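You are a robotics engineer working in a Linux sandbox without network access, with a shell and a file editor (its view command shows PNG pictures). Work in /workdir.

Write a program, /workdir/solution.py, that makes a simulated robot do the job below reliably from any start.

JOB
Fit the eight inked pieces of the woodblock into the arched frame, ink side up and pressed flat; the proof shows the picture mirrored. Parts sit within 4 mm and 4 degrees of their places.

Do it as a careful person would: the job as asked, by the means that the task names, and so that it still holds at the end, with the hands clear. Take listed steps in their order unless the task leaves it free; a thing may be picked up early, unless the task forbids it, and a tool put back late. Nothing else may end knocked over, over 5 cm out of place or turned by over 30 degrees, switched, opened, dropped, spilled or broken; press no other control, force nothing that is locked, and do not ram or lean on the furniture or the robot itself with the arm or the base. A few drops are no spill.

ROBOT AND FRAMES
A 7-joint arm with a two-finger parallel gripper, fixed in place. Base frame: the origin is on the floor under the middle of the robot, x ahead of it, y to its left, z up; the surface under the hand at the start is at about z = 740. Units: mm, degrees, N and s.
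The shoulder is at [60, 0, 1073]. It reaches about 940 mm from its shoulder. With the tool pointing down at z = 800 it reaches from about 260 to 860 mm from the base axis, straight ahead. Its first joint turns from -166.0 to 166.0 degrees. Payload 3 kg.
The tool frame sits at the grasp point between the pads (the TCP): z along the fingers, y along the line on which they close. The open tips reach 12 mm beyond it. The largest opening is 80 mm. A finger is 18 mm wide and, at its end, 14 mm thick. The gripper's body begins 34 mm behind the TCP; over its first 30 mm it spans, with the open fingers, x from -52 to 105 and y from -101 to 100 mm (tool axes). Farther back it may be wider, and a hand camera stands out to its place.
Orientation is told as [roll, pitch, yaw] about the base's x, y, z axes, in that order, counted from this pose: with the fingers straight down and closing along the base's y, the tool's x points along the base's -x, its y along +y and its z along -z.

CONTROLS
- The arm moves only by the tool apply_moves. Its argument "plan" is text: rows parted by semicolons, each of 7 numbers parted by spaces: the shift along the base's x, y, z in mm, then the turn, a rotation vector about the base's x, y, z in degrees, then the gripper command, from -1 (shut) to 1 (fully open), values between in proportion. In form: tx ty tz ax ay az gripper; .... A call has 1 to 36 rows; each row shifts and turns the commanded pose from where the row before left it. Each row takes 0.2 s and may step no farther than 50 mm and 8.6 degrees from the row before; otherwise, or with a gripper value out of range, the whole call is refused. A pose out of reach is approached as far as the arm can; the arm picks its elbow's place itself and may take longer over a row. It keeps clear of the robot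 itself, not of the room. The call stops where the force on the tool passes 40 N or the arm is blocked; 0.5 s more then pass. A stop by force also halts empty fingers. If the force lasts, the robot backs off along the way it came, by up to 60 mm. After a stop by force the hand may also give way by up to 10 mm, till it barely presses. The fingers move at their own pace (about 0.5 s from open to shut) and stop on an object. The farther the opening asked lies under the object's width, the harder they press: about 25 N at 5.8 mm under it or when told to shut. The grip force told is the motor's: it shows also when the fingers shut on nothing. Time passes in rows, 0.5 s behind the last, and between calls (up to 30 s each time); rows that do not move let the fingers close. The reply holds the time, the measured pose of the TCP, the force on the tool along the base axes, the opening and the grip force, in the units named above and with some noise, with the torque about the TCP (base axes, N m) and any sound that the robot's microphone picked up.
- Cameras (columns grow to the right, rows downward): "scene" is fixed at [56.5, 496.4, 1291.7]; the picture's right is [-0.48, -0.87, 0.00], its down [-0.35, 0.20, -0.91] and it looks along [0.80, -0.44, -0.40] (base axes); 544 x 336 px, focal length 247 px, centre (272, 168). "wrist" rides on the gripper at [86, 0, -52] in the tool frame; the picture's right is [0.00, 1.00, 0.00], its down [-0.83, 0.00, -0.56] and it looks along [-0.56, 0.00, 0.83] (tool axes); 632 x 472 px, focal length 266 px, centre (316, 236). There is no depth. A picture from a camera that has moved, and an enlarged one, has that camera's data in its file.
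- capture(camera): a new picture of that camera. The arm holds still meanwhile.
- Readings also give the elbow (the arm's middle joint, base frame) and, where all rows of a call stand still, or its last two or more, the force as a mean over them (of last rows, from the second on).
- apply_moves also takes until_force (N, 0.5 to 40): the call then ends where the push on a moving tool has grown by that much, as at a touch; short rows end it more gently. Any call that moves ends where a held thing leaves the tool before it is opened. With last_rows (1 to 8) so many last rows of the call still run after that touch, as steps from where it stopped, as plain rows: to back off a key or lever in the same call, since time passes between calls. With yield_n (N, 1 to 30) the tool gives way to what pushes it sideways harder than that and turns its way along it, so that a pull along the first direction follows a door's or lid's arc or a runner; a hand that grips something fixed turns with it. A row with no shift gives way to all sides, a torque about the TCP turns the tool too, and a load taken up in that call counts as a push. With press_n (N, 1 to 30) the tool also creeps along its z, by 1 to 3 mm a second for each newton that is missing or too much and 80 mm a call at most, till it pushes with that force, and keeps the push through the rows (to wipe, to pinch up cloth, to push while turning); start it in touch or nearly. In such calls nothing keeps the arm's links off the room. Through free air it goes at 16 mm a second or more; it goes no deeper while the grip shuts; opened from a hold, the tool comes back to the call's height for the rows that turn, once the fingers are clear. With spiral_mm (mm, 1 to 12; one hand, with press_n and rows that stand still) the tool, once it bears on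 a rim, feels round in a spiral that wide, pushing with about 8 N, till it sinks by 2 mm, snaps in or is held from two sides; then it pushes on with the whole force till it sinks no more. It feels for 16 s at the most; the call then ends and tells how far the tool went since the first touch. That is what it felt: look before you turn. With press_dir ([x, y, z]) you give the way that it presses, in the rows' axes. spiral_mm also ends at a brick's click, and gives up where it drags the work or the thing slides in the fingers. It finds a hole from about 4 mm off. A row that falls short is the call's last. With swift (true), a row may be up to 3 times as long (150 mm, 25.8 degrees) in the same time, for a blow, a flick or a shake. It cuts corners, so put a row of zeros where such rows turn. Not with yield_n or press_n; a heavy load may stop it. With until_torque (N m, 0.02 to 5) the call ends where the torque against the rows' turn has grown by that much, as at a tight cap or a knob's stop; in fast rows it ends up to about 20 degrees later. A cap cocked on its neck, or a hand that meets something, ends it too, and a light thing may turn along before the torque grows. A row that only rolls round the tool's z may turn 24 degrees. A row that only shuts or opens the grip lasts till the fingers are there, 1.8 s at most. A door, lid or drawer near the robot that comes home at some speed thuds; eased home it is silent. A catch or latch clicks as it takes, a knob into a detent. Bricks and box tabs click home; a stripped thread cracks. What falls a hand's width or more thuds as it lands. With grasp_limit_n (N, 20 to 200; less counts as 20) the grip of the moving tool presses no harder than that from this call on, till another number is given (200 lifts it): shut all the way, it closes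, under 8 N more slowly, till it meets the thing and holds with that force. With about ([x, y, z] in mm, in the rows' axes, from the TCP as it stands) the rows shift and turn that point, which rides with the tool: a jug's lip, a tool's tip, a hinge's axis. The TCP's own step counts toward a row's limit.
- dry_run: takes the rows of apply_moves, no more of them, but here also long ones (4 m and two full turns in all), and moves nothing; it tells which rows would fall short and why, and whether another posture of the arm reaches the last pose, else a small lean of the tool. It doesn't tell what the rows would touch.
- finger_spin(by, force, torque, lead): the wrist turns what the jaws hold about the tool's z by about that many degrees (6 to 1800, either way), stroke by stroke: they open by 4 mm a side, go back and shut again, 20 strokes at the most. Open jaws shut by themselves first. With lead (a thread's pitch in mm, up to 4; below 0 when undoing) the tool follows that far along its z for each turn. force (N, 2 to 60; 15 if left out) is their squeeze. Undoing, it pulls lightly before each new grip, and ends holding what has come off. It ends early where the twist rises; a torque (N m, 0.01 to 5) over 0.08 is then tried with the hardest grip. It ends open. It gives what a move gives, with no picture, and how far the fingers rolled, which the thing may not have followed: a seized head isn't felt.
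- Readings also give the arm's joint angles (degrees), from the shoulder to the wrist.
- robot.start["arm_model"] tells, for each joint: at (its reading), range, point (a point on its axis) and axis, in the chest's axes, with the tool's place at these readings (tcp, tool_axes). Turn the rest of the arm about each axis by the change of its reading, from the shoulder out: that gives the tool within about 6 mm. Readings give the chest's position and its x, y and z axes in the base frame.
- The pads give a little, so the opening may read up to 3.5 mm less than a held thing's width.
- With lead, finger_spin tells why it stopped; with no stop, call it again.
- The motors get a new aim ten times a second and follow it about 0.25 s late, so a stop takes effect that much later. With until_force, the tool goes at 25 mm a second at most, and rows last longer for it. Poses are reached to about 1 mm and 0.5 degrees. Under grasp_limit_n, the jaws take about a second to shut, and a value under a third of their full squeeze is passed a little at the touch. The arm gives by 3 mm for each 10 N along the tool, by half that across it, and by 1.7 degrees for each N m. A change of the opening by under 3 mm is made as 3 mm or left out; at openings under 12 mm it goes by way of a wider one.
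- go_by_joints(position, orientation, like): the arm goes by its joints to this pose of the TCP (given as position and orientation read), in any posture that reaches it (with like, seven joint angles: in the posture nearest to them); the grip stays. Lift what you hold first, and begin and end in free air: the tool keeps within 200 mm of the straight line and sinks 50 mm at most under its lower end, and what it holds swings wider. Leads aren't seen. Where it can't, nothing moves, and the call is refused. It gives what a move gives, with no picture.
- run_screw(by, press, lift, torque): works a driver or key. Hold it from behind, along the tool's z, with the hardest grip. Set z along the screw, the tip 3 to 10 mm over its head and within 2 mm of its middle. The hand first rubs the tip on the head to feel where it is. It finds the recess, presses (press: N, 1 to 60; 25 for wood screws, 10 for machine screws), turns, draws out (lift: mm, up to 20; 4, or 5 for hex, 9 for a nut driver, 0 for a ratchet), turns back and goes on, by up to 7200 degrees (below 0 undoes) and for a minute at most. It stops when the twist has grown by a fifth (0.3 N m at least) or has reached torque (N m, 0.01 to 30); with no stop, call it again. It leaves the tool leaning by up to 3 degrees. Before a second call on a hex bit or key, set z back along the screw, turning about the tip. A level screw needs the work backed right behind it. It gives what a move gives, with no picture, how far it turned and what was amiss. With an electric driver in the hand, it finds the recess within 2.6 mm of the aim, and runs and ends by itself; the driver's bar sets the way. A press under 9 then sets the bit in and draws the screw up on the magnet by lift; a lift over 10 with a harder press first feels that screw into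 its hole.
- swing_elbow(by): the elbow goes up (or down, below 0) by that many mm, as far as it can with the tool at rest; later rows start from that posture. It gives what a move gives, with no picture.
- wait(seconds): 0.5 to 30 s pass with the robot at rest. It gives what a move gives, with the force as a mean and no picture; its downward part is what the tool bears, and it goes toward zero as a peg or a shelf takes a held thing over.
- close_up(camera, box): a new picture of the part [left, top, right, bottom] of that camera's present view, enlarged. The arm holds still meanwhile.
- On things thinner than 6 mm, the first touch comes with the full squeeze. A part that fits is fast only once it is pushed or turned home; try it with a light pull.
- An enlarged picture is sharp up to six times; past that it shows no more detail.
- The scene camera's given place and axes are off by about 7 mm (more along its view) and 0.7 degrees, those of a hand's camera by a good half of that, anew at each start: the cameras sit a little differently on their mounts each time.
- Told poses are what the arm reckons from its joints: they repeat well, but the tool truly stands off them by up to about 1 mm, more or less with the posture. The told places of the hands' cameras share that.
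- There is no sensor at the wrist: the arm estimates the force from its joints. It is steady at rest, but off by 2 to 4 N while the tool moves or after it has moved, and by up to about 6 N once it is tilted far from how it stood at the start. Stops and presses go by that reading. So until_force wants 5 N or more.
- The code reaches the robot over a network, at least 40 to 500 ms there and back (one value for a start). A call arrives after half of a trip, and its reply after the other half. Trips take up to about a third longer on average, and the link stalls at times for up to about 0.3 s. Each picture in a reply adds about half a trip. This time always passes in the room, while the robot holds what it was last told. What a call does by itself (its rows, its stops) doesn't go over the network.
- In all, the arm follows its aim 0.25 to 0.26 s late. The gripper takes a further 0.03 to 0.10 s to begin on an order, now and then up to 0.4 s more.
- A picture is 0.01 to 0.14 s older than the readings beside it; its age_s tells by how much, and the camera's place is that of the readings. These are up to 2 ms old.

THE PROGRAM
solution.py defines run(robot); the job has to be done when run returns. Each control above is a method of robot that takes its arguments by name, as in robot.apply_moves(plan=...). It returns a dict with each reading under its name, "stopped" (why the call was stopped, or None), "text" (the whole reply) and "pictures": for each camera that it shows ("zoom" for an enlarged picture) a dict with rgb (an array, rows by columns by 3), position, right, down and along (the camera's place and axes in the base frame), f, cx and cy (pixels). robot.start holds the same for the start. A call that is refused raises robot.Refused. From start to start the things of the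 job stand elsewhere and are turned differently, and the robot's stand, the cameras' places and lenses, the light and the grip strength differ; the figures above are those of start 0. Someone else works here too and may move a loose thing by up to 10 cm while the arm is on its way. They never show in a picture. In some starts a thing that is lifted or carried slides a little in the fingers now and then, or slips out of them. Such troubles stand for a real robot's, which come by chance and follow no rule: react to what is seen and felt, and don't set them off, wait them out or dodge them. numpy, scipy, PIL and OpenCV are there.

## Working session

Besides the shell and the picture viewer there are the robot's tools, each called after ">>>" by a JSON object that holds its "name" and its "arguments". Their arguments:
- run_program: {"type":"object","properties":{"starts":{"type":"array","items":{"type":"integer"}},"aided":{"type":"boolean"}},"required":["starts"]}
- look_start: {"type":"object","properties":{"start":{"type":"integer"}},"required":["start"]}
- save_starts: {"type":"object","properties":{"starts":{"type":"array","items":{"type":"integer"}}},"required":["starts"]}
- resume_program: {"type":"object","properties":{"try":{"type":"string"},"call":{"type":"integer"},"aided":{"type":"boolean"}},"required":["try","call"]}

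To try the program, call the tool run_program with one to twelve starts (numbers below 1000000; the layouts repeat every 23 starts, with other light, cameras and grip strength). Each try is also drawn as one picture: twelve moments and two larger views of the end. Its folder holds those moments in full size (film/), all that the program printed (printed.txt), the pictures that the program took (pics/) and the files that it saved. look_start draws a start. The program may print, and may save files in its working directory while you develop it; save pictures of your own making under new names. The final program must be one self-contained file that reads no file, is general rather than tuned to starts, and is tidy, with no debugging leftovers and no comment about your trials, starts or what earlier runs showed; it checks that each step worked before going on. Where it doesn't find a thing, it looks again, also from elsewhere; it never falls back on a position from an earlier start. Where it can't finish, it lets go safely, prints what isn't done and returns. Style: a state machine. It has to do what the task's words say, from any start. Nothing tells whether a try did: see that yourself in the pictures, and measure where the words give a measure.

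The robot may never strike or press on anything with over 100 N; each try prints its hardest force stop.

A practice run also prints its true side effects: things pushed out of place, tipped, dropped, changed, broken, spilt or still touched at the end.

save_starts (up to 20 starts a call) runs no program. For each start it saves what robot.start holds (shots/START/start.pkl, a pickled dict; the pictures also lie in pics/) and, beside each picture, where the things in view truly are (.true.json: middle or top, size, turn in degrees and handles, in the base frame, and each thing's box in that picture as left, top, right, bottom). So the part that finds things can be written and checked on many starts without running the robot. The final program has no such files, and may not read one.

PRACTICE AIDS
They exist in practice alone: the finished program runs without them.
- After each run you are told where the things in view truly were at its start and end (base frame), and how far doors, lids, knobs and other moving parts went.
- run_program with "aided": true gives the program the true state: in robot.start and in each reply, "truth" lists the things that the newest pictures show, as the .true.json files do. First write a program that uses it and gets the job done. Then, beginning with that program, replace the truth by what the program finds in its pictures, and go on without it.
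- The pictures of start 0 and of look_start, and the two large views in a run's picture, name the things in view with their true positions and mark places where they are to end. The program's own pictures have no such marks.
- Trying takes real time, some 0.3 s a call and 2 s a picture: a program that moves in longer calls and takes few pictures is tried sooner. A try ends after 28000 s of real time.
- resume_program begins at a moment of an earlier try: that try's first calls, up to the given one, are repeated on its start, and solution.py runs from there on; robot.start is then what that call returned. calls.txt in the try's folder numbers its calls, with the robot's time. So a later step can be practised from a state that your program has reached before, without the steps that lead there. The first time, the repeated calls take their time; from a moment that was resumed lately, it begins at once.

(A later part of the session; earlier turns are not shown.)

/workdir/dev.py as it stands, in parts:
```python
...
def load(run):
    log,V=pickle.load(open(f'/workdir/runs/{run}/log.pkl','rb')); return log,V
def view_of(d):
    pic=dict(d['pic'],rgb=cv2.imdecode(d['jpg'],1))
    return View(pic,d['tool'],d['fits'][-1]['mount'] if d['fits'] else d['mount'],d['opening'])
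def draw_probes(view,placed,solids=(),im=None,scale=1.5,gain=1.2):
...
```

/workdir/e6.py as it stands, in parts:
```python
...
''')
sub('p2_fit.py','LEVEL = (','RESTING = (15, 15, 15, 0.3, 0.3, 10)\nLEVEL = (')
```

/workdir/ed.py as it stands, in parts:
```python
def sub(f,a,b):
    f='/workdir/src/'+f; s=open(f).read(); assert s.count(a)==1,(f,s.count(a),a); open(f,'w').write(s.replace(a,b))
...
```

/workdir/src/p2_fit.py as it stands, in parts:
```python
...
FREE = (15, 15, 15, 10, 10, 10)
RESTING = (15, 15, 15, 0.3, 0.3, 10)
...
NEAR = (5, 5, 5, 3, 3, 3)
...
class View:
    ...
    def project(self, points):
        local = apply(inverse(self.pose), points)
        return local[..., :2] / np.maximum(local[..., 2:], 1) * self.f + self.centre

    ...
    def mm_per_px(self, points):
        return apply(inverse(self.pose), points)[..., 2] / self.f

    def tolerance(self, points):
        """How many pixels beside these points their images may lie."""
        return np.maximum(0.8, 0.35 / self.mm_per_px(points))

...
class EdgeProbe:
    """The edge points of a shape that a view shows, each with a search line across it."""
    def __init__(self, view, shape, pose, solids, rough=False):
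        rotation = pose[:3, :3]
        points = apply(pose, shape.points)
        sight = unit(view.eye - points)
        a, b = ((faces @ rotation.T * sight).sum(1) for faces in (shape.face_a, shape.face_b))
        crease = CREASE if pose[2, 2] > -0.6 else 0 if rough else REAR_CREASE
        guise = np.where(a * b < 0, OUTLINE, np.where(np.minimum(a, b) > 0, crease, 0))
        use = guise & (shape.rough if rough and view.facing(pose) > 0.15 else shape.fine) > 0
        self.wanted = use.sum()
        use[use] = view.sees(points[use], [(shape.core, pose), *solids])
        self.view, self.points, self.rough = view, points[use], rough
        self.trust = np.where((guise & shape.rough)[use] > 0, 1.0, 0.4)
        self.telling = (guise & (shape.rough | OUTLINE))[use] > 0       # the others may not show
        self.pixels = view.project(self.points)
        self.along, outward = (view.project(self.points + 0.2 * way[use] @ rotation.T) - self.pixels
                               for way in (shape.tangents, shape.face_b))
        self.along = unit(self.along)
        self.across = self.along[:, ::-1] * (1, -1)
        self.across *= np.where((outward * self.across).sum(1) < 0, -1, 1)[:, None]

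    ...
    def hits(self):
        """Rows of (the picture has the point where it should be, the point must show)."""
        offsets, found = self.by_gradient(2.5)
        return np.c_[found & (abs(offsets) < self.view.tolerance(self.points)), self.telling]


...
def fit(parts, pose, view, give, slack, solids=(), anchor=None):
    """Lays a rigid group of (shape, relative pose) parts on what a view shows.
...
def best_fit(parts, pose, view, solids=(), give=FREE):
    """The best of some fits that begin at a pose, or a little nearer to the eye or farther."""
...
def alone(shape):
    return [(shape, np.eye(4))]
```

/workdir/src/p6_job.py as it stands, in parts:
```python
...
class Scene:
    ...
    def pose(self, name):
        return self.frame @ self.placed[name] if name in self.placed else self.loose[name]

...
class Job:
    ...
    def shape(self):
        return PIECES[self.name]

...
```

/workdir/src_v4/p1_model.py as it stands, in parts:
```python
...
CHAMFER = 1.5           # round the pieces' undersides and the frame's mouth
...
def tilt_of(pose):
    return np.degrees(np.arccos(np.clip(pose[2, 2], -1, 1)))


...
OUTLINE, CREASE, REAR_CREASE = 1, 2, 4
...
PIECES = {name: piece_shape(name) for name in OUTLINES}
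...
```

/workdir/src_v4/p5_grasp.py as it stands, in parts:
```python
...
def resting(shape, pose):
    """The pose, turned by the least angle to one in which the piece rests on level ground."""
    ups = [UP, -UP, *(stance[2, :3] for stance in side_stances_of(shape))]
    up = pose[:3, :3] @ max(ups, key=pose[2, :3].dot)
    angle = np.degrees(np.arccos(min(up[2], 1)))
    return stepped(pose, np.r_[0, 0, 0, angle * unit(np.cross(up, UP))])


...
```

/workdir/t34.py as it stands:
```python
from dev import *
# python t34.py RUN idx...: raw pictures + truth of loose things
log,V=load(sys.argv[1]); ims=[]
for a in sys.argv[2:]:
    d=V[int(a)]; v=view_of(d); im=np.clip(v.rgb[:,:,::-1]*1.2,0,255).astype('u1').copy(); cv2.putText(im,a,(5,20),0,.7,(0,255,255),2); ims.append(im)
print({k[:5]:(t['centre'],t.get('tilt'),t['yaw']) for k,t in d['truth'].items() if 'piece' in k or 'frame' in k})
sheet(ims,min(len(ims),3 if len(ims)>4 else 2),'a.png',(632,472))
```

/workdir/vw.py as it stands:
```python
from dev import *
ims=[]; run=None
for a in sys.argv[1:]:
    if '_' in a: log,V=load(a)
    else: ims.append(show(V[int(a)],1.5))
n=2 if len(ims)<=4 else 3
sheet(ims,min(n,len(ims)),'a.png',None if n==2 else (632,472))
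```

```bash
cd /workdir && grep "^\[737\]\|^\[908\]" runs/016_start41/trace.txt; python t34.py 016_start41 99 102 104 105 106 108
```

```text
[737] find_pieces evening sky -> check #99 #100(sun 0.95/0.97 i0.84) #101 #102(even 0.40/0.75 i0.00) #103 #104 #105(even 0.88/0.59 i0.00) #106(even 0.40/0.44 i0.00) #107 #108(even 0.43/0.90 i0.00) #109(even 0.32/0.79 i0.00) #110 #111 #112 #113 #114 #115 #116(even 0.62/0.62 i0.00) #117 #118(even 0.96/0.58 i0.00) #119 #120 #121 #122(even 0.25/0.91 i0.00) #123 #124 #125 #126 #127 #128(even 0.59/0.25) #129 #130 #131
[908] find_pieces evening sky -> check #140 #141 #142 #143 #144(even 0.88/0.56 i0.00) #145(even 0.45/0.25 i0.00) #146 #147(even 0.41/0.76 i0.00) #148(even 0.33/0.78 i0.00) #149 #150 #151 #152 #153 #154(even 0.63/0.65 i0.00) #155 #156(even 0.96/0.54 i0.00) #157 #158 #159 #160 #161(even 0.26/0.96 i0.00) #162 #163 #164 #165 #166(even 0.67/0.25) #167 #168
{'arche': ([618.0, -100.0, 762.0], 0, -90.0), 'stree': ([562.0, -100.0, 772.0], 0, -90.0), 'gable': ([606.0, -25.0, 772.0], 0, -90.0), 'stepp': ([609.0, -71.0, 772.0], 0, -90.0), 'low h': ([599.0, -120.0, 772.0], 0, -90.0), 'tree ': ([610.0, -173.0, 772.0], 0, -90.0), 'sun p': ([698.0, -429.0, 763.0], 0, 83.0), 'day s': ([658.0, -60.0, 772.0], 0, -90.0), 'eveni': ([802.0, -61.0, 792.0], 90, -89.0)}
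```

View /workdir/v/a.png

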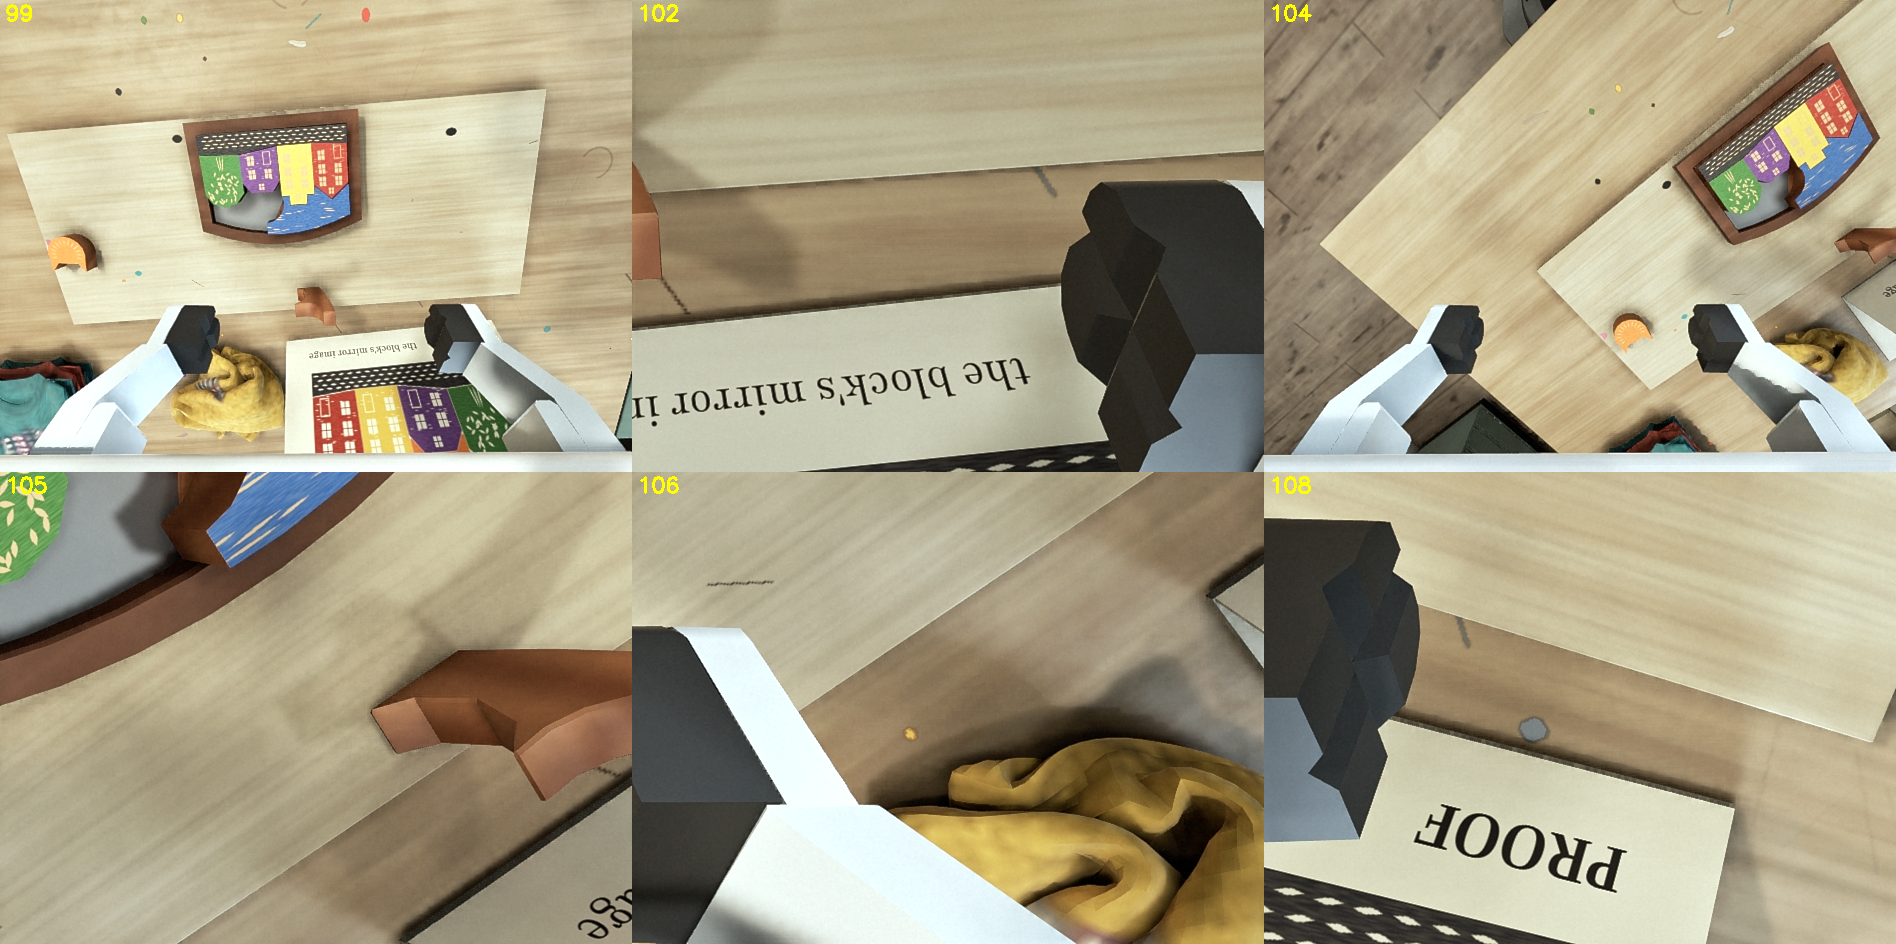

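```bash
cd /workdir && grep -v "^     mv" runs/016_start74/trace.txt | grep -i "street\|calib\|find_frame\|feel_floor" | cut -c1-330 | head -70
```

```text
[4] find_frame None -> feel_floor #0(fram 0.98/1.00) frame [631.97,-44.85,761.1] mount [85.4,-0.3,-49.9]
[16] feel_floor None -> calibrate frame [631.97,-44.85,772.2] mount [85.4,-0.3,-49.9]
[31] calibrate None -> find_frame #1(fram 0.92/0.98) #2(fram 0.56/1.00) #3(fram 0.95/1.00) #4(fram 0.60/1.00) frame [631.97,-44.85,772.2] mount [85.4,-0.3,-49.9]
[38] find_frame None -> feel_floor #5(fram 0.98/1.00) frame [632.1,-45.08,761.25] mount [85.4,-0.3,-49.9]
[50] feel_floor None -> calibrate frame [632.1,-45.08,772.2] mount [85.4,-0.3,-49.9]
[65] calibrate None -> find_frame #6(fram 0.92/0.98) #7(fram 0.57/1.00) #8(fram 0.95/1.00) #9(fram 0.56/1.00) frame [632.1,-45.08,772.2] mount [85.4,-0.3,-49.9]
[72] find_frame None -> feel_floor #10(fram 0.99/1.00) frame [632.13,-45.04,761.29] mount [85.4,-0.3,-49.9]
[84] feel_floor None -> calibrate frame [632.13,-45.04,772.] mount [85.4,-0.3,-49.9]
[99] calibrate None -> find_pieces #11(fram 0.95/0.97) #12(fram 0.78/0.98) #13(fram 0.95/1.00) #14(fram 0.94/1.00) frame [627.01,-47.69,772.] mount [94.07,-3.26,-58.11]
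[199] approach street -> close_in #41(stre 0.98/1.00) piece [488.17,210.18,755.21] tilt 92 r 477 grasp [0.39,-15.12,-11.] hd 1 lean 91 roll 57 w 22 c 0.0 tip 22
[201] close_in street -> take #42(stre 0.97/0.87)
take street INTERRUPTED stopped in row 4: the held thing left the tool; the commanded pose is now the measured one
[210] recover street -> find_pieces
[291] find_pieces street -> check #43 #44 #45(stre 0.00/0.00) #46 #47(gabl 0.97/1.00 i0.65) #48(tree 0.93/0.94 i0.76) #49(step 0.30/0.67 i0.62) #50(low  0.88/0.66 i0.72) #51(day  0.90/0.53) #52(even 0.91/0.97 i0.91) #53(stre 0.95/1.00 i0.05) #54 #55(stre 0.15/0.82 i0.79) #56(stre 0.16/0.55 i0.50) #57 #58 #59 #60(stre 0.30/0.88 i
[298] check street -> choose #67(fram 0.99/0.89) fr [626.61,-47.62,-90.43] off 
[303] approach street -> close_in #68(stre 0.99/1.00) piece [493.,211.23,755.02] tilt 91 r 482 grasp [0.42,-15.13,-11.] hd 2 lean 91 roll 57 w 22 c 0.0 tip 22
[308] close_in street -> take #69(stre 0.95/0.86)
[314] take street -> set_aside
[322] set_aside street -> push_over
[329] push_over street -> find_pieces
[353] find_pieces street -> check #70 #71(stre 0.97/1.00 i0.81) #72(gabl 0.97/1.00 i0.61) #73(tree 0.87/0.60 i0.86) #74(low  0.92/0.99 i0.70) #75(even 0.89/0.61 i0.89) #76 #77(step 0.98/0.70 i0.72) #78(sun 0.95/0.98 i0.80) #79 #80(day  0.91/0.70 i0.85)
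[357] check street -> choose #81(fram 0.99/0.88) fr [627.19,-47.82,-90.44] off 
[361] approach street -> close_in #82(stre 0.95/0.99) piece [499.63,210.03,762.2] tilt 0 r 487 grasp [-22.,-1.8,3.] hd 0 lean 0 roll 0 w 20 c 0.1
[366] close_in street -> approach #83(stre 0.03/0.74)
[368] approach street -> find_pieces #84(stre 0.48/0.83 i0.60)
[404] find_pieces street -> check #85 #86(stre 0.92/1.00 i0.78) #87(gabl 0.97/1.00 i0.65) #88(tree 0.95/0.85 i0.68) #89(step 0.30/0.43 i0.68) #90(low  0.88/0.74 i0.73) #91(day  0.91/0.53) #92(even 0.91/0.97 i0.89) #93 #94(step 0.98/0.69 i0.72) #95(sun 0.95/0.98 i0.80) #96 #97(day  0.91/0.68 i0.86)
[409] check street -> choose #98(fram 0.99/0.88) fr [627.12,-47.77,-90.49] off 
[413] approach street -> close_in #99(stre 0.96/0.99) piece [467.81,295.57,762.31] tilt 0 r 504 grasp [-22.,-1.8,3.] hd 0 lean 0 roll 0 w 20 c 0.1
[415] close_in street -> take #100(stre 0.96/0.79)
[421] take street -> carry
DROP street [516.1,48.4,892.3] 45
[434] recover street -> find_pieces
[462] find_pieces street -> check #101 #102 #103(tree 0.96/1.00 i0.75) #104(step 0.86/0.95 i0.75) #105(low  0.94/0.67 i0.71) #106(day  0.89/0.61 i0.89) #107(sun 0.89/0.69 i0.89) #108(stre 0.99/1.00 i0.05) #109 #110(even 0.91/1.00 i0.91) #111 #112(gabl 0.96/1.00 i0.71)
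[467] check street -> choose #113(fram 0.99/0.88) fr [627.08,-47.78,-90.46] off 
[470] approach street -> drag #114(stre 0.87/0.97) piece [514.05,37.44,735.45] tilt 171 r 456
[483] drag street -> find_pieces
[521] find_pieces street -> check #115 #116(stre 0.09/0.98 i0.56) #117(tree 0.97/0.99 i0.76) #118(step 0.94/0.52) #119(day  0.92/0.43 i0.69) #120(sun 0.89/0.91 i0.90) #121(stre 0.99/1.00 i0.06) #122 #123(step 0.97/0.70 i0.73) #124(low  0.83/0.85 i0.75) #125(even 0.94/1.00 i0.90) #126 #127(gabl 0.97/1.00 i0.72) #128(day  0.89/0.6
[527] check street -> choose #129(fram 0.99/0.88) fr [627.13,-48.09,-90.44] off 
[531] approach street -> close_in #130(stre 0.81/1.00 i0.06) piece [485.72,23.46,731.1] tilt 174 r 426 grasp [-22.,-1.8,-25.] hd 0 lean 180 roll 0 w 20 c 12.1 tip 22
[546] close_in street -> approach #131(stre 0.79/0.82)
[548] approach street -> approach #132(stre 0.81/1.00) piece [483.48,31.19,738.24] tilt 179 r 425 grasp [-22.,-1.8,-25.] hd 0 lean 180 roll 0 w 20 c 12.1 tip 22
[555] approach street -> approach #133(stre 0.84/0.90) piece [483.65,33.68,738.85] tilt 179 r 425 grasp [20.12,0.55,-25.64] hd 4 lean 160 roll -0 w 26 c inf tip 80
[561] approach street -> approach #134(stre 0.84/1.00 i0.06) piece [486.94,10.4,721.2] tilt 167 r 427 grasp [-22.,-1.8,-25.] hd 0 lean 180 roll 0 w 20 c inf tip 22
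[577] approach street -> approach #135(stre 0.83/0.99) piece [487.29,32.51,736.36] tilt 169 r 429
[581] approach street -> choose #136(stre 0.83/1.00) piece [483.71,34.07,739.35] tilt 179 r 425 grasp [-22.,-1.8,-25.] hd 0 lean 180 roll 0 w 20 c 12.1 tip 22
[588] approach street -> find_pieces #137(stre 0.80/1.00 i0.00)
[633] find_pieces street -> check #138 #139 #140(tree 0.99/0.99 i0.75) #141(step 0.87/0.51) #142(day  0.93/0.44 i0.71) #143(sun 0.91/0.95 i0.89) #144(stre 0.99/1.00 i0.04) #145 #146(step 0.97/0.71 i0.73) #147(low  0.84/0.88 i0.76) #148(even 0.92/1.00 i0.92) #149 #150(gabl 0.97/1.00 i0.71) #151(day  0.89/0.71 i0.84)
[639] check street -> choose #152(fram 0.99/0.89) fr [627.,-47.75,-90.46] off 
[650] approach street -> approach #153(stre 0.83/1.00 i0.02) piece [486.52,15.64,724.76] tilt 170 r 427 grasp [-22.,-1.8,-25.] hd 0 lean 180 roll 0 w 20 c 13.6 tip 22
[664] approach street -> approach #154(stre 0.81/1.00) piece [483.43,32.2,738.78] tilt 179 r 425 grasp [-22.,-1.8,-25.] hd 0 lean 180 roll 0 w 20 c 12.1 tip 22
[670] approach street -> approach #155(stre 0.82/1.00 i0.00) piece [487.73,45.1,736.29] tilt 169 r 430 grasp [20.12,0.55,-25.64] hd 4 lean 160 roll -0 w 26 c inf tip 80
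[689] approach street -> find_pieces #156(stre 0.86/1.00 i0.00)
[736] find_pieces street -> check #157 #158 #159(stre 0.09/0.57 i0.50) #160(tree 0.97/0.99 i0.75) #161(step 0.97/0.66 i0.78) #162(day  0.87/0.44 i0.71) #163(sun 0.88/0.75 i0.91) #164(stre 0.99/1.00 i0.05) #165 #166(low  0.83/0.84 i0.70) #167(even 0.92/1.00 i0.93) #168 #169(gabl 0.98/1.00 i0.73) #170(day  0.89/0.70 i0.84)
[742] check street -> choose #171(fram 0.99/0.89) fr [627.2,-47.88,-90.52] off 
[1591] approach street -> find_pieces #308(stre 0.86/1.00 i0.00)
[1602] find_pieces street -> check #309 #310(stre 1.00/1.00 i0.07)
[1612] check street -> choose #311(fram 0.99/0.64)(sun 0.77/0.84 i0.85)(day  0.69/0.73 i0.88)(low  0.73/0.99 i0.72)(step 1.00/0.91 i0.80)(tree 0.88/0.83 i0.74)(gabl 0.97/0.79 i0.68) fr [627.,-47.59,-90.48] off ga[0.9,-0.1,-0.3] tr[0.5,0.6,-0.] st[0.5,-0.8,-0.3] lo[0.1,0.1,0.4] da[0.2,0.2,-0.1] ev[0.2,0.3,0.] su[1.4,-0.,-1.1]
[1618] approach street -> close_in #312(stre 0.82/1.00 i0.06) piece [485.77,18.1,727.17] tilt 172 r 426 grasp [-22.,-1.8,-25.] hd 0 lean 180 roll 0 w 20 c 12.8 tip 22
[1636] close_in street -> approach #313(stre 0.48/0.86)
[1638] approach street -> approach #314(stre 0.82/1.00 i0.00) piece [493.76,2.75,718.55] tilt 155 r 434 grasp [-22.,-1.8,-25.] hd 0 lean 180 roll 0 w 20 c inf tip 22
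[1652] approach street -> find_pieces #315(stre 0.76/1.00 i0.00)
[1667] find_pieces street -> check #316 #317(stre 0.99/1.00 i0.06)
[1676] check street -> choose #318(fram 0.99/0.64)(sun 0.74/0.84 i0.85)(day  0.67/0.75 i0.88)(low  0.77/0.99 i0.72)(step 1.00/0.91 i0.81)(tree 0.82/0.83 i0.74)(gabl 0.97/0.79 i0.68) fr [627.46,-47.75,-90.49] off ga[0.9,-0.2,-0.4] tr[0.6,0.6,0.2] st[0.5,-0.9,-0.3] lo[0.1,0.,0.2] da[0.1,0.2,-0.1] ev[0.2,0.3,0.] su[1.3,-0.1,-1.1]
[1681] approach street -> find_pieces #319(stre 0.84/1.00 i0.04)
[1696] find_pieces street -> check #320 #321(stre 0.08/0.86 i0.56) #322(stre 0.99/1.00 i0.04)
[1709] check street -> choose #323(fram 0.99/0.64)(sun 0.78/0.85 i0.85)(day  0.67/0.74 i0.88)(low  0.76/0.99 i0.71)(step 1.00/0.93 i0.84)(tree 0.79/0.83 i0.76)(gabl 0.97/0.79 i0.67) fr [627.06,-48.07,-90.43] off ga[0.9,-0.1,-0.3] tr[0.6,0.7,0.2] st[0.4,-0.8,-0.4] lo[0.,0.2,0.5] da[0.1,0.2,-0.1] ev[0.2,0.3,0.] su[1.3,-0.,-1.1]
[1721] approach street -> find_pieces #324(stre 0.83/1.00 i0.06)
[1737] find_pieces street -> check #325 #326(stre 0.08/0.86 i0.54) #327(stre 0.99/1.00 i0.04)
[1753] check street -> choose #328(fram 0.99/0.64)(sun 0.70/0.85 i0.85)(day  0.69/0.74 i0.88)(low  0.69/0.99 i0.73)(step 1.00/0.92 i0.84)(tree 0.81/0.83 i0.75)(gabl 0.97/0.79 i0.68) fr [627.23,-48.02,-90.47] off ga[0.8,-0.1,-0.3] tr[0.7,0.7,0.1] st[0.4,-0.8,-0.4] lo[0.1,0.2,0.7] da[0.,0.3,-0.1] ev[0.2,0.3,0.] su[1.3,0.,-1.]
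[1758] approach street -> find_pieces #329(stre 0.83/1.00 i0.06)
```

```bash
cd /workdir && python vw.py 016_start74 2 4 130 132; python - <<'E'
from dev import *
log,V=load('016_start74')
for i in (121,130,132,144):
    d=V[i]; print(i,{k[:5]:(t['centre'],t.get('tilt'),t['yaw']) for k,t in d['truth'].items() if 'street' in k})
    for f in d['fits'][:8]:
        if f['parts'][0][0]=='street': print('   ',f['init'][:3,3],'%.0f'%tilt_of(f['init']),'->',f['pose'][:3,3],'%.0f'%tilt_of(f['pose']),'%.2f'%f['match'],f['slack'])
E
```

```text
121 {'stree': ([481.0, 38.0, 751.0], 180, -90.0)}
    [482.85  34.02 746.  ] 180 -> [484.24  33.73 738.63] 177 0.70 4
    [482.85  34.02 746.  ] 180 -> [484.5   33.8  738.02] 180 0.98 4
    [482.85  34.02 746.  ] 180 -> [484.24  33.72 738.64] 177 0.70 2
    [482.85  34.02 746.  ] 180 -> [484.5   33.71 738.14] 179 0.99 0
    [484.5   33.8  738.02] 180 -> [484.28  33.75 738.44] 177 0.70 2
    [484.5   33.8  738.02] 180 -> [484.51  33.71 738.08] 179 0.99 0
    [493.35  43.02 758.  ] 90 -> [492.88  41.44 767.08] 80 0.70 4
    [493.35  43.02 758.  ] 90 -> [492.43  41.17 761.92] 90 0.56 4
130 {'stree': ([481.0, 38.0, 751.0], 180, -90.0)}
    [484.5   33.71 738.14] 179 -> [483.66  33.64 738.07] 178 0.57 2
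    [484.5   33.71 738.14] 179 -> [486.18  32.54 734.72] 172 0.30 0
    [484.5   33.71 738.14] 179 -> [483.65  33.64 738.07] 178 0.57 4
    [484.4   37.87 743.77] 179 -> [483.65  33.64 738.07] 178 0.57 4
    [484.59  29.54 732.51] 179 -> [483.66  33.65 738.07] 178 0.57 4
    [484.5   33.71 738.14] 179 -> [483.65  33.64 738.06] 178 0.57 7
    [492.    29.21 820.66] 90 -> [492.    29.21 820.66] 90 0.00 4
    [484.5    3.71 716.14] 180 -> [484.28  17.38 729.89] 178 0.74 4
132 {'stree': ([481.0, 38.0, 751.0], 180, -90.0)}
    [485.72  23.46 731.1 ] 174 -> [488.05  20.62 734.3 ] 169 0.69 2
    [485.72  23.46 731.1 ] 174 -> [483.48  31.19 738.24] 179 0.81 0
    [485.72  23.46 731.1 ] 174 -> [487.16  31.16 738.55] 169 0.75 4
    [485.16  27.95 736.44] 174 -> [483.48  31.2  738.26] 179 0.81 4
    [486.28  18.97 725.76] 174 -> [487.39  28.59 737.81] 169 0.63 4
    [485.72  23.46 731.1 ] 174 -> [483.48  31.2  738.26] 179 0.81 7
144 {'stree': ([481.0, 38.0, 751.0], 180, -90.0)}
    [482.52  32.3  746.  ] 180 -> [483.68  33.12 739.08] 177 0.69 4
    [482.52  32.3  746.  ] 180 -> [484.01  33.36 738.2 ] 180 0.98 4
    [482.52  32.3  746.  ] 180 -> [483.68  33.12 739.08] 177 0.69 2
    [482.52  32.3  746.  ] 180 -> [483.98  33.28 738.48] 179 0.99 0
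    [484.01  33.36 738.2 ] 180 -> [483.71  33.16 738.93] 177 0.68 2
    [484.01  33.36 738.2 ] 180 -> [483.99  33.28 738.38] 179 0.99 0
    [493.02  42.8  758.  ] 90 -> [491.33  43.36 771.41] 79 0.70 4
    [493.02  42.8  758.  ] 90 -> [492.43  41.41 760.21] 90 0.53 4
```

View /workdir/v/a.png

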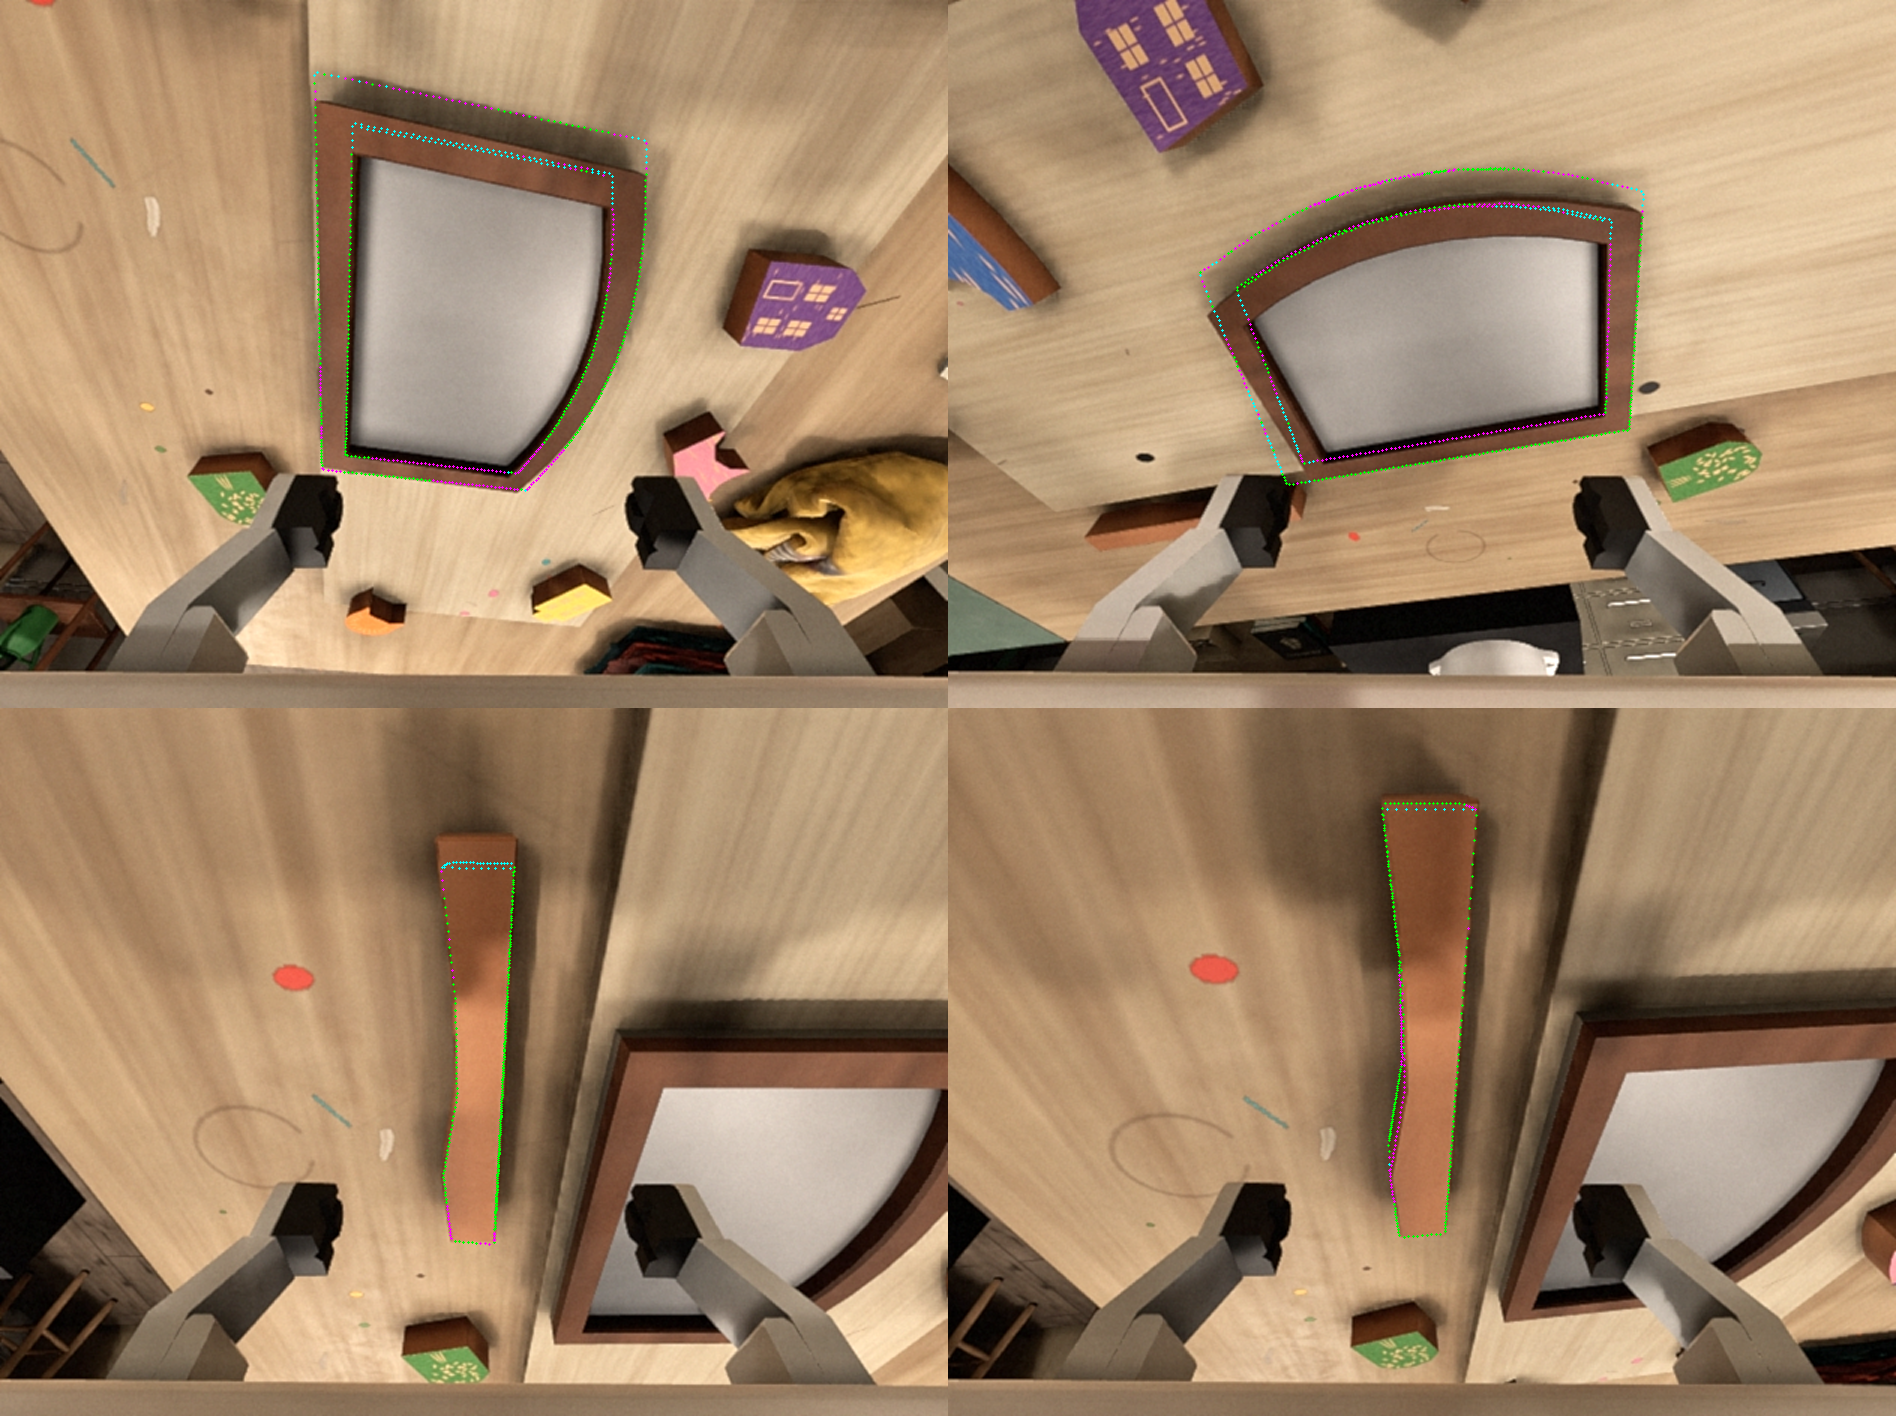

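```bash
cd /workdir && cat > t47.py <<'E'
from dev import *
log,V=load('016_start74')
d=V[130]; v=view_of(d); f=d['fits'][0]; sh=PIECES['street']
im=draw_probes(v,[(sh,f['pose'])],scale=4)
raw=draw_probes(v,[],scale=4)
a=np.hstack([im[280:1480,1150:1600],raw[280:1480,1150:1600]])
r=fit(alone(sh),f['init'],v,RESTING,4); print(r.match,r.pose[:3,3],tilt_of(r.pose))
for s in (0,2,4):
  r=fit(alone(sh),resting(sh,f['init']),v,RESTING,s); print(r.match,r.pose[:3,3],tilt_of(r.pose))
im=draw_probes(v,[(sh,r.pose)],scale=4)
cv2.imwrite('v/a.png',np.hstack([a,im[280:1480,1150:1600]]))
E
python t47.py
```

```text
0.32653061224489793 [484.59  33.97 741.66] 179.0539369516339
0.3248730964467005 [484.47  33.91 740.55] 179.9180640472104
0.3248730964467005 [484.46  33.89 740.54] 179.91702046634302
0.3248730964467005 [484.45  33.89 740.55] 179.91707855052638
```

View /workdir/v/a.png

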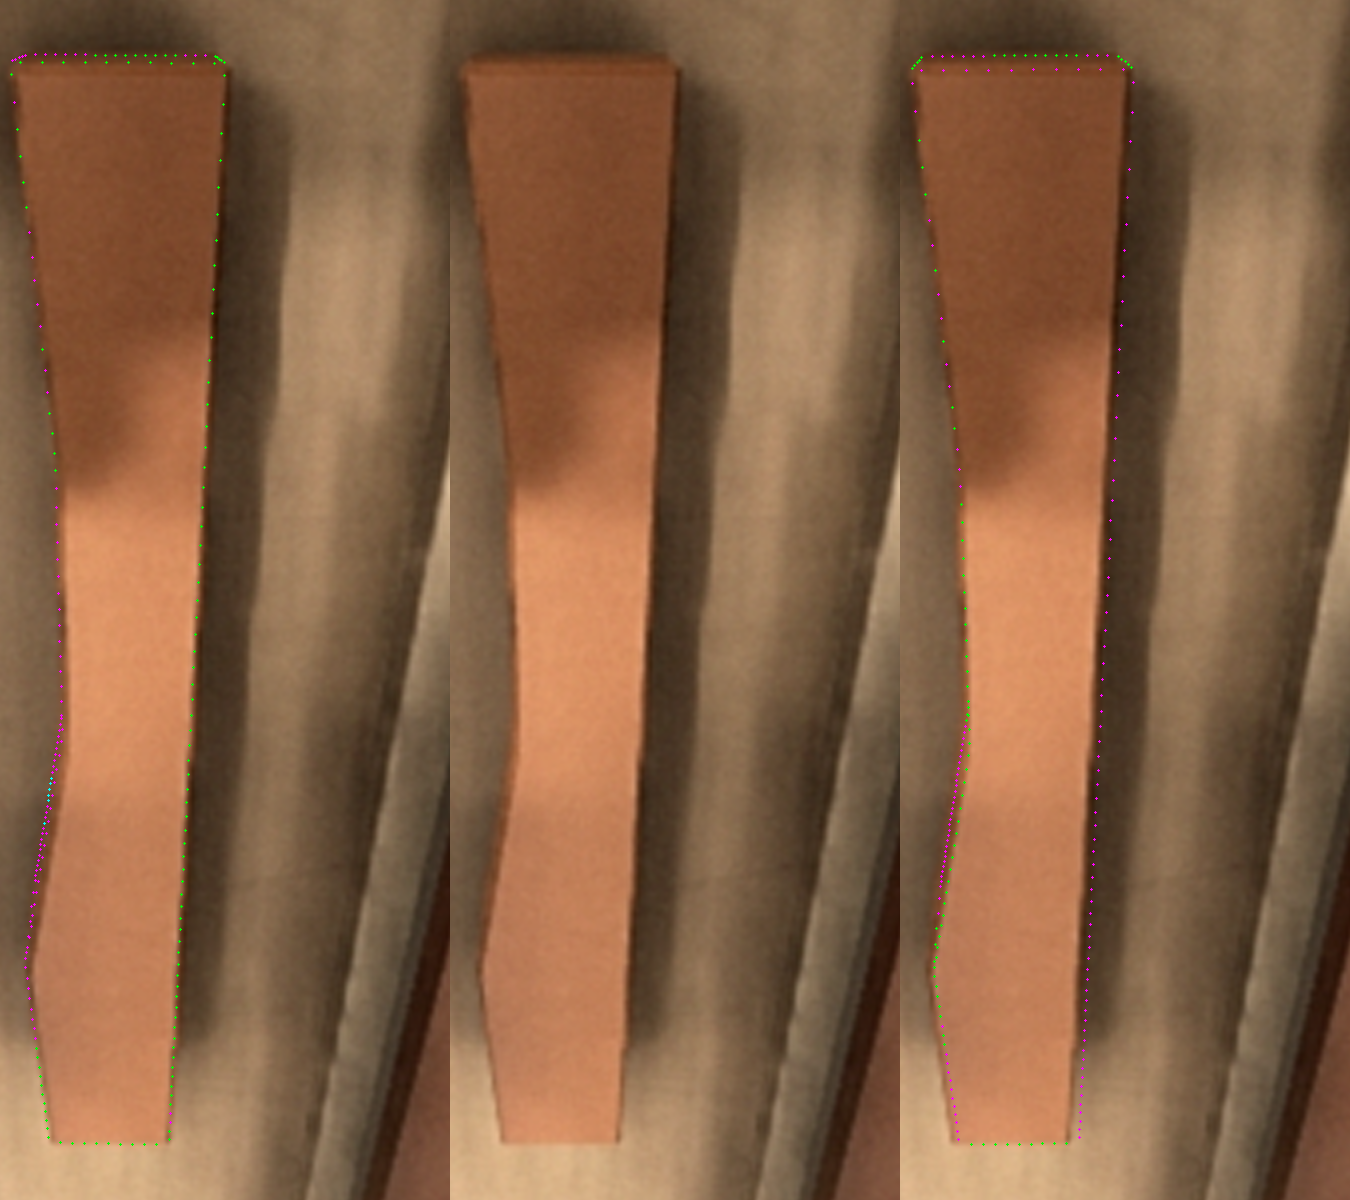

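```bash
cd /workdir && cp -r src src_v5 && cat t41.py | head -60; cat t32.py | head -40; cat ed.py
```

```text
from dev import *
from multiprocessing import Pool
T=pickle.load(open('fallen.pkl','rb'))
def one(j):
    a,name,t,d,sol=T[j]; v=view_of(d); sh=PIECES[name]; c=(sh.outline.min(0)+sh.outline.max(0))/2; sol=[(SHAPES[k],q) for k,q in sol]
    ray=np.array(t['centre'])-v.eye; near=v.eye+ray*(768-v.eye[2])/ray[2]+(5,-4,0)
    p=recognise(name,v,near,25,sol); z='z' if d['pic']['f']>300 else 'n'
    if p is None: return 'none','%d%s %s t%d'%(j,z,name[:4],t['tilt'])
    e=np.linalg.norm(apply(p,np.r_[c,-11])-t['centre']); dt=tilt_of(p)-t['tilt']
    return 'ok' if abs(dt)<8 and e<12 else 'bad','%d%s %s t%d>%.0f e%.0f m%.2f'%(j,z,name[:4],t['tilt'],tilt_of(p),e,judge(alone(sh),p,v,sol).match)
if __name__=='__main__':
    with Pool(2) as P: R=P.map(one,range(len(T)),1)
    print('ok',sum(k=='ok' for k,_ in R),'of',len(R),'weak',' | '.join(s for k,s in R if k=='ok' and float(s[-4:])<.8))
    for kk in('none','bad'): print(kk,' | '.join(s for k,s in R if k==kk))
from dev import *
from multiprocessing import Pool
def one(run):
    log,V=load(run[5:]); out=[]; n=0
    for i,d in enumerate(V):
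        for r in d['recs']:
            if r['name']=='frame': continue
            if n>45 and r['name']!='street': continue
            n+=1
            v=view_of(d); p=recognise(r['name'],v,r['near'],r['spread'],[(SHAPES[k],q) for k,q in r['solids']])
            t=d['truth'].get(r['name']+' piece'); sh=PIECES[r['name']]; c=(sh.outline.min(0)+sh.outline.max(0))/2
            err=lambda p: None if p is None or not t else round(float(np.linalg.norm(apply(p,np.r_[c,-11])-t['centre'])),1)
            o=r['pose']
            if (p is None)!=(o is None) or p is not None and (max(distance(p,o))>4 or (err(p) or 0)>6):
                out.append('%s %d %s %s old %s %s new %s %s'%(run[14:],i,d['state'][0],r['name'],err(o),o is not None and round(tilt_of(o)),err(p),p is not None and round(tilt_of(p))))
    return n,out
if __name__=='__main__':
    with Pool(2) as P:
        for n,o in P.imap(one,sorted(glob.glob('runs/%s_start*'%sys.argv[1]))): print(n,*o,sep='\n')
def sub(f,a,b):
    f='/workdir/src/'+f; s=open(f).read(); assert s.count(a)==1,(f,s.count(a),a); open(f,'w').write(s.replace(a,b))
def between(f,a,z,b):
    f='/workdir/src/'+f; s=open(f).read(); assert s.count(a)==1,(f,s.count(a),a); i=s.index(a); j=s.index(z,i+len(a)) if z else len(s); open(f,'w').write(s[:i]+b+s[j:])
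```

```bash
cd /workdir && time python t41.py | cut -c1-1500
```

```text
ok 169 of 201 weak 
none 15z tree t180 | 21n tree t156 | 29n tree t170 | 50z sun t180 | 51z sun t180 | 56n tree t180 | 57n tree t180 | 141n tree t164 | 147n tree t180 | 149n stre t180 | 150n stre t180 | 154n stre t180 | 155z day  t180 | 156z day  t180 | 158n day  t180 | 184n low  t168 | 198z day  t56 | 199z day  t56 | 200n day  t56
bad 2n stre t90>88 e51 m0.96 | 5n stre t90>88 e52 m0.96 | 73n tree t90>90 e12 m0.89 | 77n stre t90>88 e20 m0.93 | 84z stre t180>176 e13 m0.93 | 151z stre t180>174 e40 m0.88 | 168n stre t90>88 e52 m0.96 | 177n stre t91>84 e13 m0.90 | 178n stre t91>83 e25 m0.95 | 182n stre t84>84 e31 m0.88 | 193n stre t90>75 e22 m0.90 | 194z stre t90>78 e4 m0.99 | 197n stre t90>88 e26 m0.93
real	8m43.103s
user	17m9.701s
sys	0m0.728s
```

```bash
cd /workdir && python - <<'E'
from ed import *
sub('p2_fit.py','''        self.pixels = view.project(self.points)
        self.along, outward''','''        # A chamfer may be as dark as the shadow beyond it; then its inner edge shows instead.
        chamfered = ((shape.fine & REAR_CREASE > 0) & (b > 0))[use]
        self.leeway = chamfered * CHAMFER / view.mm_per_px(self.points)
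        self.pixels = view.project(self.points)
        self.along, outward''')
sub('p2_fit.py','''        return np.c_[found & (abs(offsets) < self.view.tolerance(self.points)), self.telling]
''','''        misses = np.maximum(offsets, -offsets - self.leeway)
        return np.c_[found & (misses < self.view.tolerance(self.points)), self.telling]
''')
E
cat > t48.py <<'E'
from dev import *
log,V=load('016_start74'); sh=PIECES['street']
good=[f for f in V[121]['fits'] if f['match']>.98][0]['pose']
for i in (130,131,132,133,134,135,136,137,153,154,155,156,308,312,313,319,324):
    v=view_of(V[i]); r=best_fit(alone(sh),good,v,[],NEAR if V[i]['state'][0]=='close_in' else FREE); print(i,V[i]['state'][0],'%.2f'%r.match,r.pose[:3,3],'%.0f'%tilt_of(r.pose))
E
python t48.py
```

```text
130 approach 0.80 [484.99  33.34 735.7 ] 175
131 close_in 0.93 [483.65  33.93 739.05] 179
132 approach 0.85 [487.37  33.42 739.68] 168
133 approach 0.92 [483.66  33.69 738.84] 179
134 approach 0.81 [483.54  33.46 738.04] 178
135 approach 0.93 [485.94  33.97 740.46] 171
136 approach 0.89 [483.68  34.08 739.38] 179
137 approach 0.86 [487.5   37.   738.67] 170
153 approach 0.75 [483.58  33.44 737.92] 178
154 approach 0.86 [483.47  34.08 739.52] 179
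155 approach 0.89 [483.99  33.8  738.77] 179
156 approach 0.78 [484.    33.1  736.78] 177
308 approach 0.88 [483.21  34.04 740.36] 179
312 approach 0.95 [484.29  33.46 737.18] 176
313 close_in 0.96 [483.39  33.72 739.39] 179
319 approach 0.89 [484.78  33.96 737.88] 175
324 approach 0.86 [484.91  33.17 735.75] 175
```

```bash
cd /workdir && cat > t48.py <<'E'
from dev import *
log,V=load('016_start74'); sh=PIECES['street']
good=[f for f in V[121]['fits'] if f['match']>.98][0]['pose']
old=EdgeProbe.clues
def dead(self, reach):
    offsets, found = (self.by_colours if self.rough else self.by_gradient)(reach)
    if not self.rough:
        offsets=np.where(offsets<-self.leeway/2,offsets+self.leeway,offsets)
    planes = self.view.planes(self.pixels + self.across * offsets[:, None], self.along)
    return np.column_stack([self.points, planes, self.trust])[found]
for i in (130,131,132,133,134,135,136,137,153,154,155,156,308,312,313,319,324):
    v=view_of(V[i]); s=''
    for cl,give in((old,NEAR),(dead,FREE),(dead,NEAR)):
        EdgeProbe.clues=cl
        r=best_fit(alone(sh),good,v,[],give); s+=' | %.2f %s %.0f'%(r.match,np.round(r.pose[:3,3],1),tilt_of(r.pose))
    print(i,s)
E
python t48.py
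```

```text
130  | 0.75 [482.8  33.7 738.1] 178 | 0.83 [485.3  34.2 742.6] 177 | 0.83 [485.7  33.9 741.2] 176
131  | 0.93 [483.7  33.9 739.1] 179 | 0.93 [483.5  33.9 739.7] 179 | 0.92 [483.5  33.9 739.6] 179
132  | 0.84 [483.7  33.5 739.1] 178 | 0.83 [483.4  33.9 742.7] 178 | 0.84 [483.7  33.5 739.2] 178
133  | 0.92 [483.7  33.7 738.8] 179 | 0.91 [483.6  33.5 739. ] 179 | 0.91 [483.6  33.5 739. ] 179
134  | 0.80 [483.4  33.5 738. ] 178 | 0.80 [483.4  33.5 738.5] 178 | 0.80 [483.4  33.5 738.4] 178
135  | 0.92 [485.9  33.1 739.6] 172 | 0.96 [485.8  32.4 741.2] 171 | 0.89 [485.   33.5 740.7] 176
136  | 0.88 [483.8  34.  738.9] 179 | 0.85 [483.6  34.2 739.8] 179 | 0.84 [483.6  34.1 739.7] 179
137  | 0.84 [484.8  33.6 738.9] 179 | 0.85 [484.7  33.6 738.9] 178 | 0.86 [484.7  33.6 739. ] 179
153  | 0.75 [483.5  33.4 737.9] 178 | 0.81 [485.8  33.9 742.2] 176 | 0.84 [485.9  33.7 741.5] 176
154  | 0.86 [483.5  34.1 739.5] 179 | 0.86 [483.5  34.1 739.6] 179 | 0.86 [483.5  34.1 739.6] 179
155  | 0.89 [484.   33.8 738.7] 179 | 0.89 [483.9  33.7 738.8] 179 | 0.89 [483.9  33.8 738.8] 179
156  | 0.76 [483.5  34.  739.8] 179 | 0.84 [483.4  34.3 740.5] 179 | 0.84 [483.5  34.2 740.3] 179
308  | 0.88 [483.2  33.3 739.7] 179 | 0.87 [483.   33.8 741.7] 178 | 0.87 [483.   33.8 741.2] 177
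312  | 0.78 [483.3  33.5 737.6] 178 | 0.96 [484.2  33.6 738.2] 176 | 0.81 [485.6  33.8 741.2] 176
313  | 0.96 [483.4  33.7 739.4] 179 | 0.98 [483.4  33.7 739.6] 179 | 0.97 [483.4  33.7 739.5] 179
319  | 0.81 [483.4  34.  738.2] 178 | 0.91 [484.7  34.  739.1] 175 | 0.82 [485.9  34.2 741. ] 176
324  | 0.79 [483.2  33.4 738. ] 178 | 0.79 [483.7  33.4 738.4] 178 | 0.85 [485.9  33.6 740.6] 176
```

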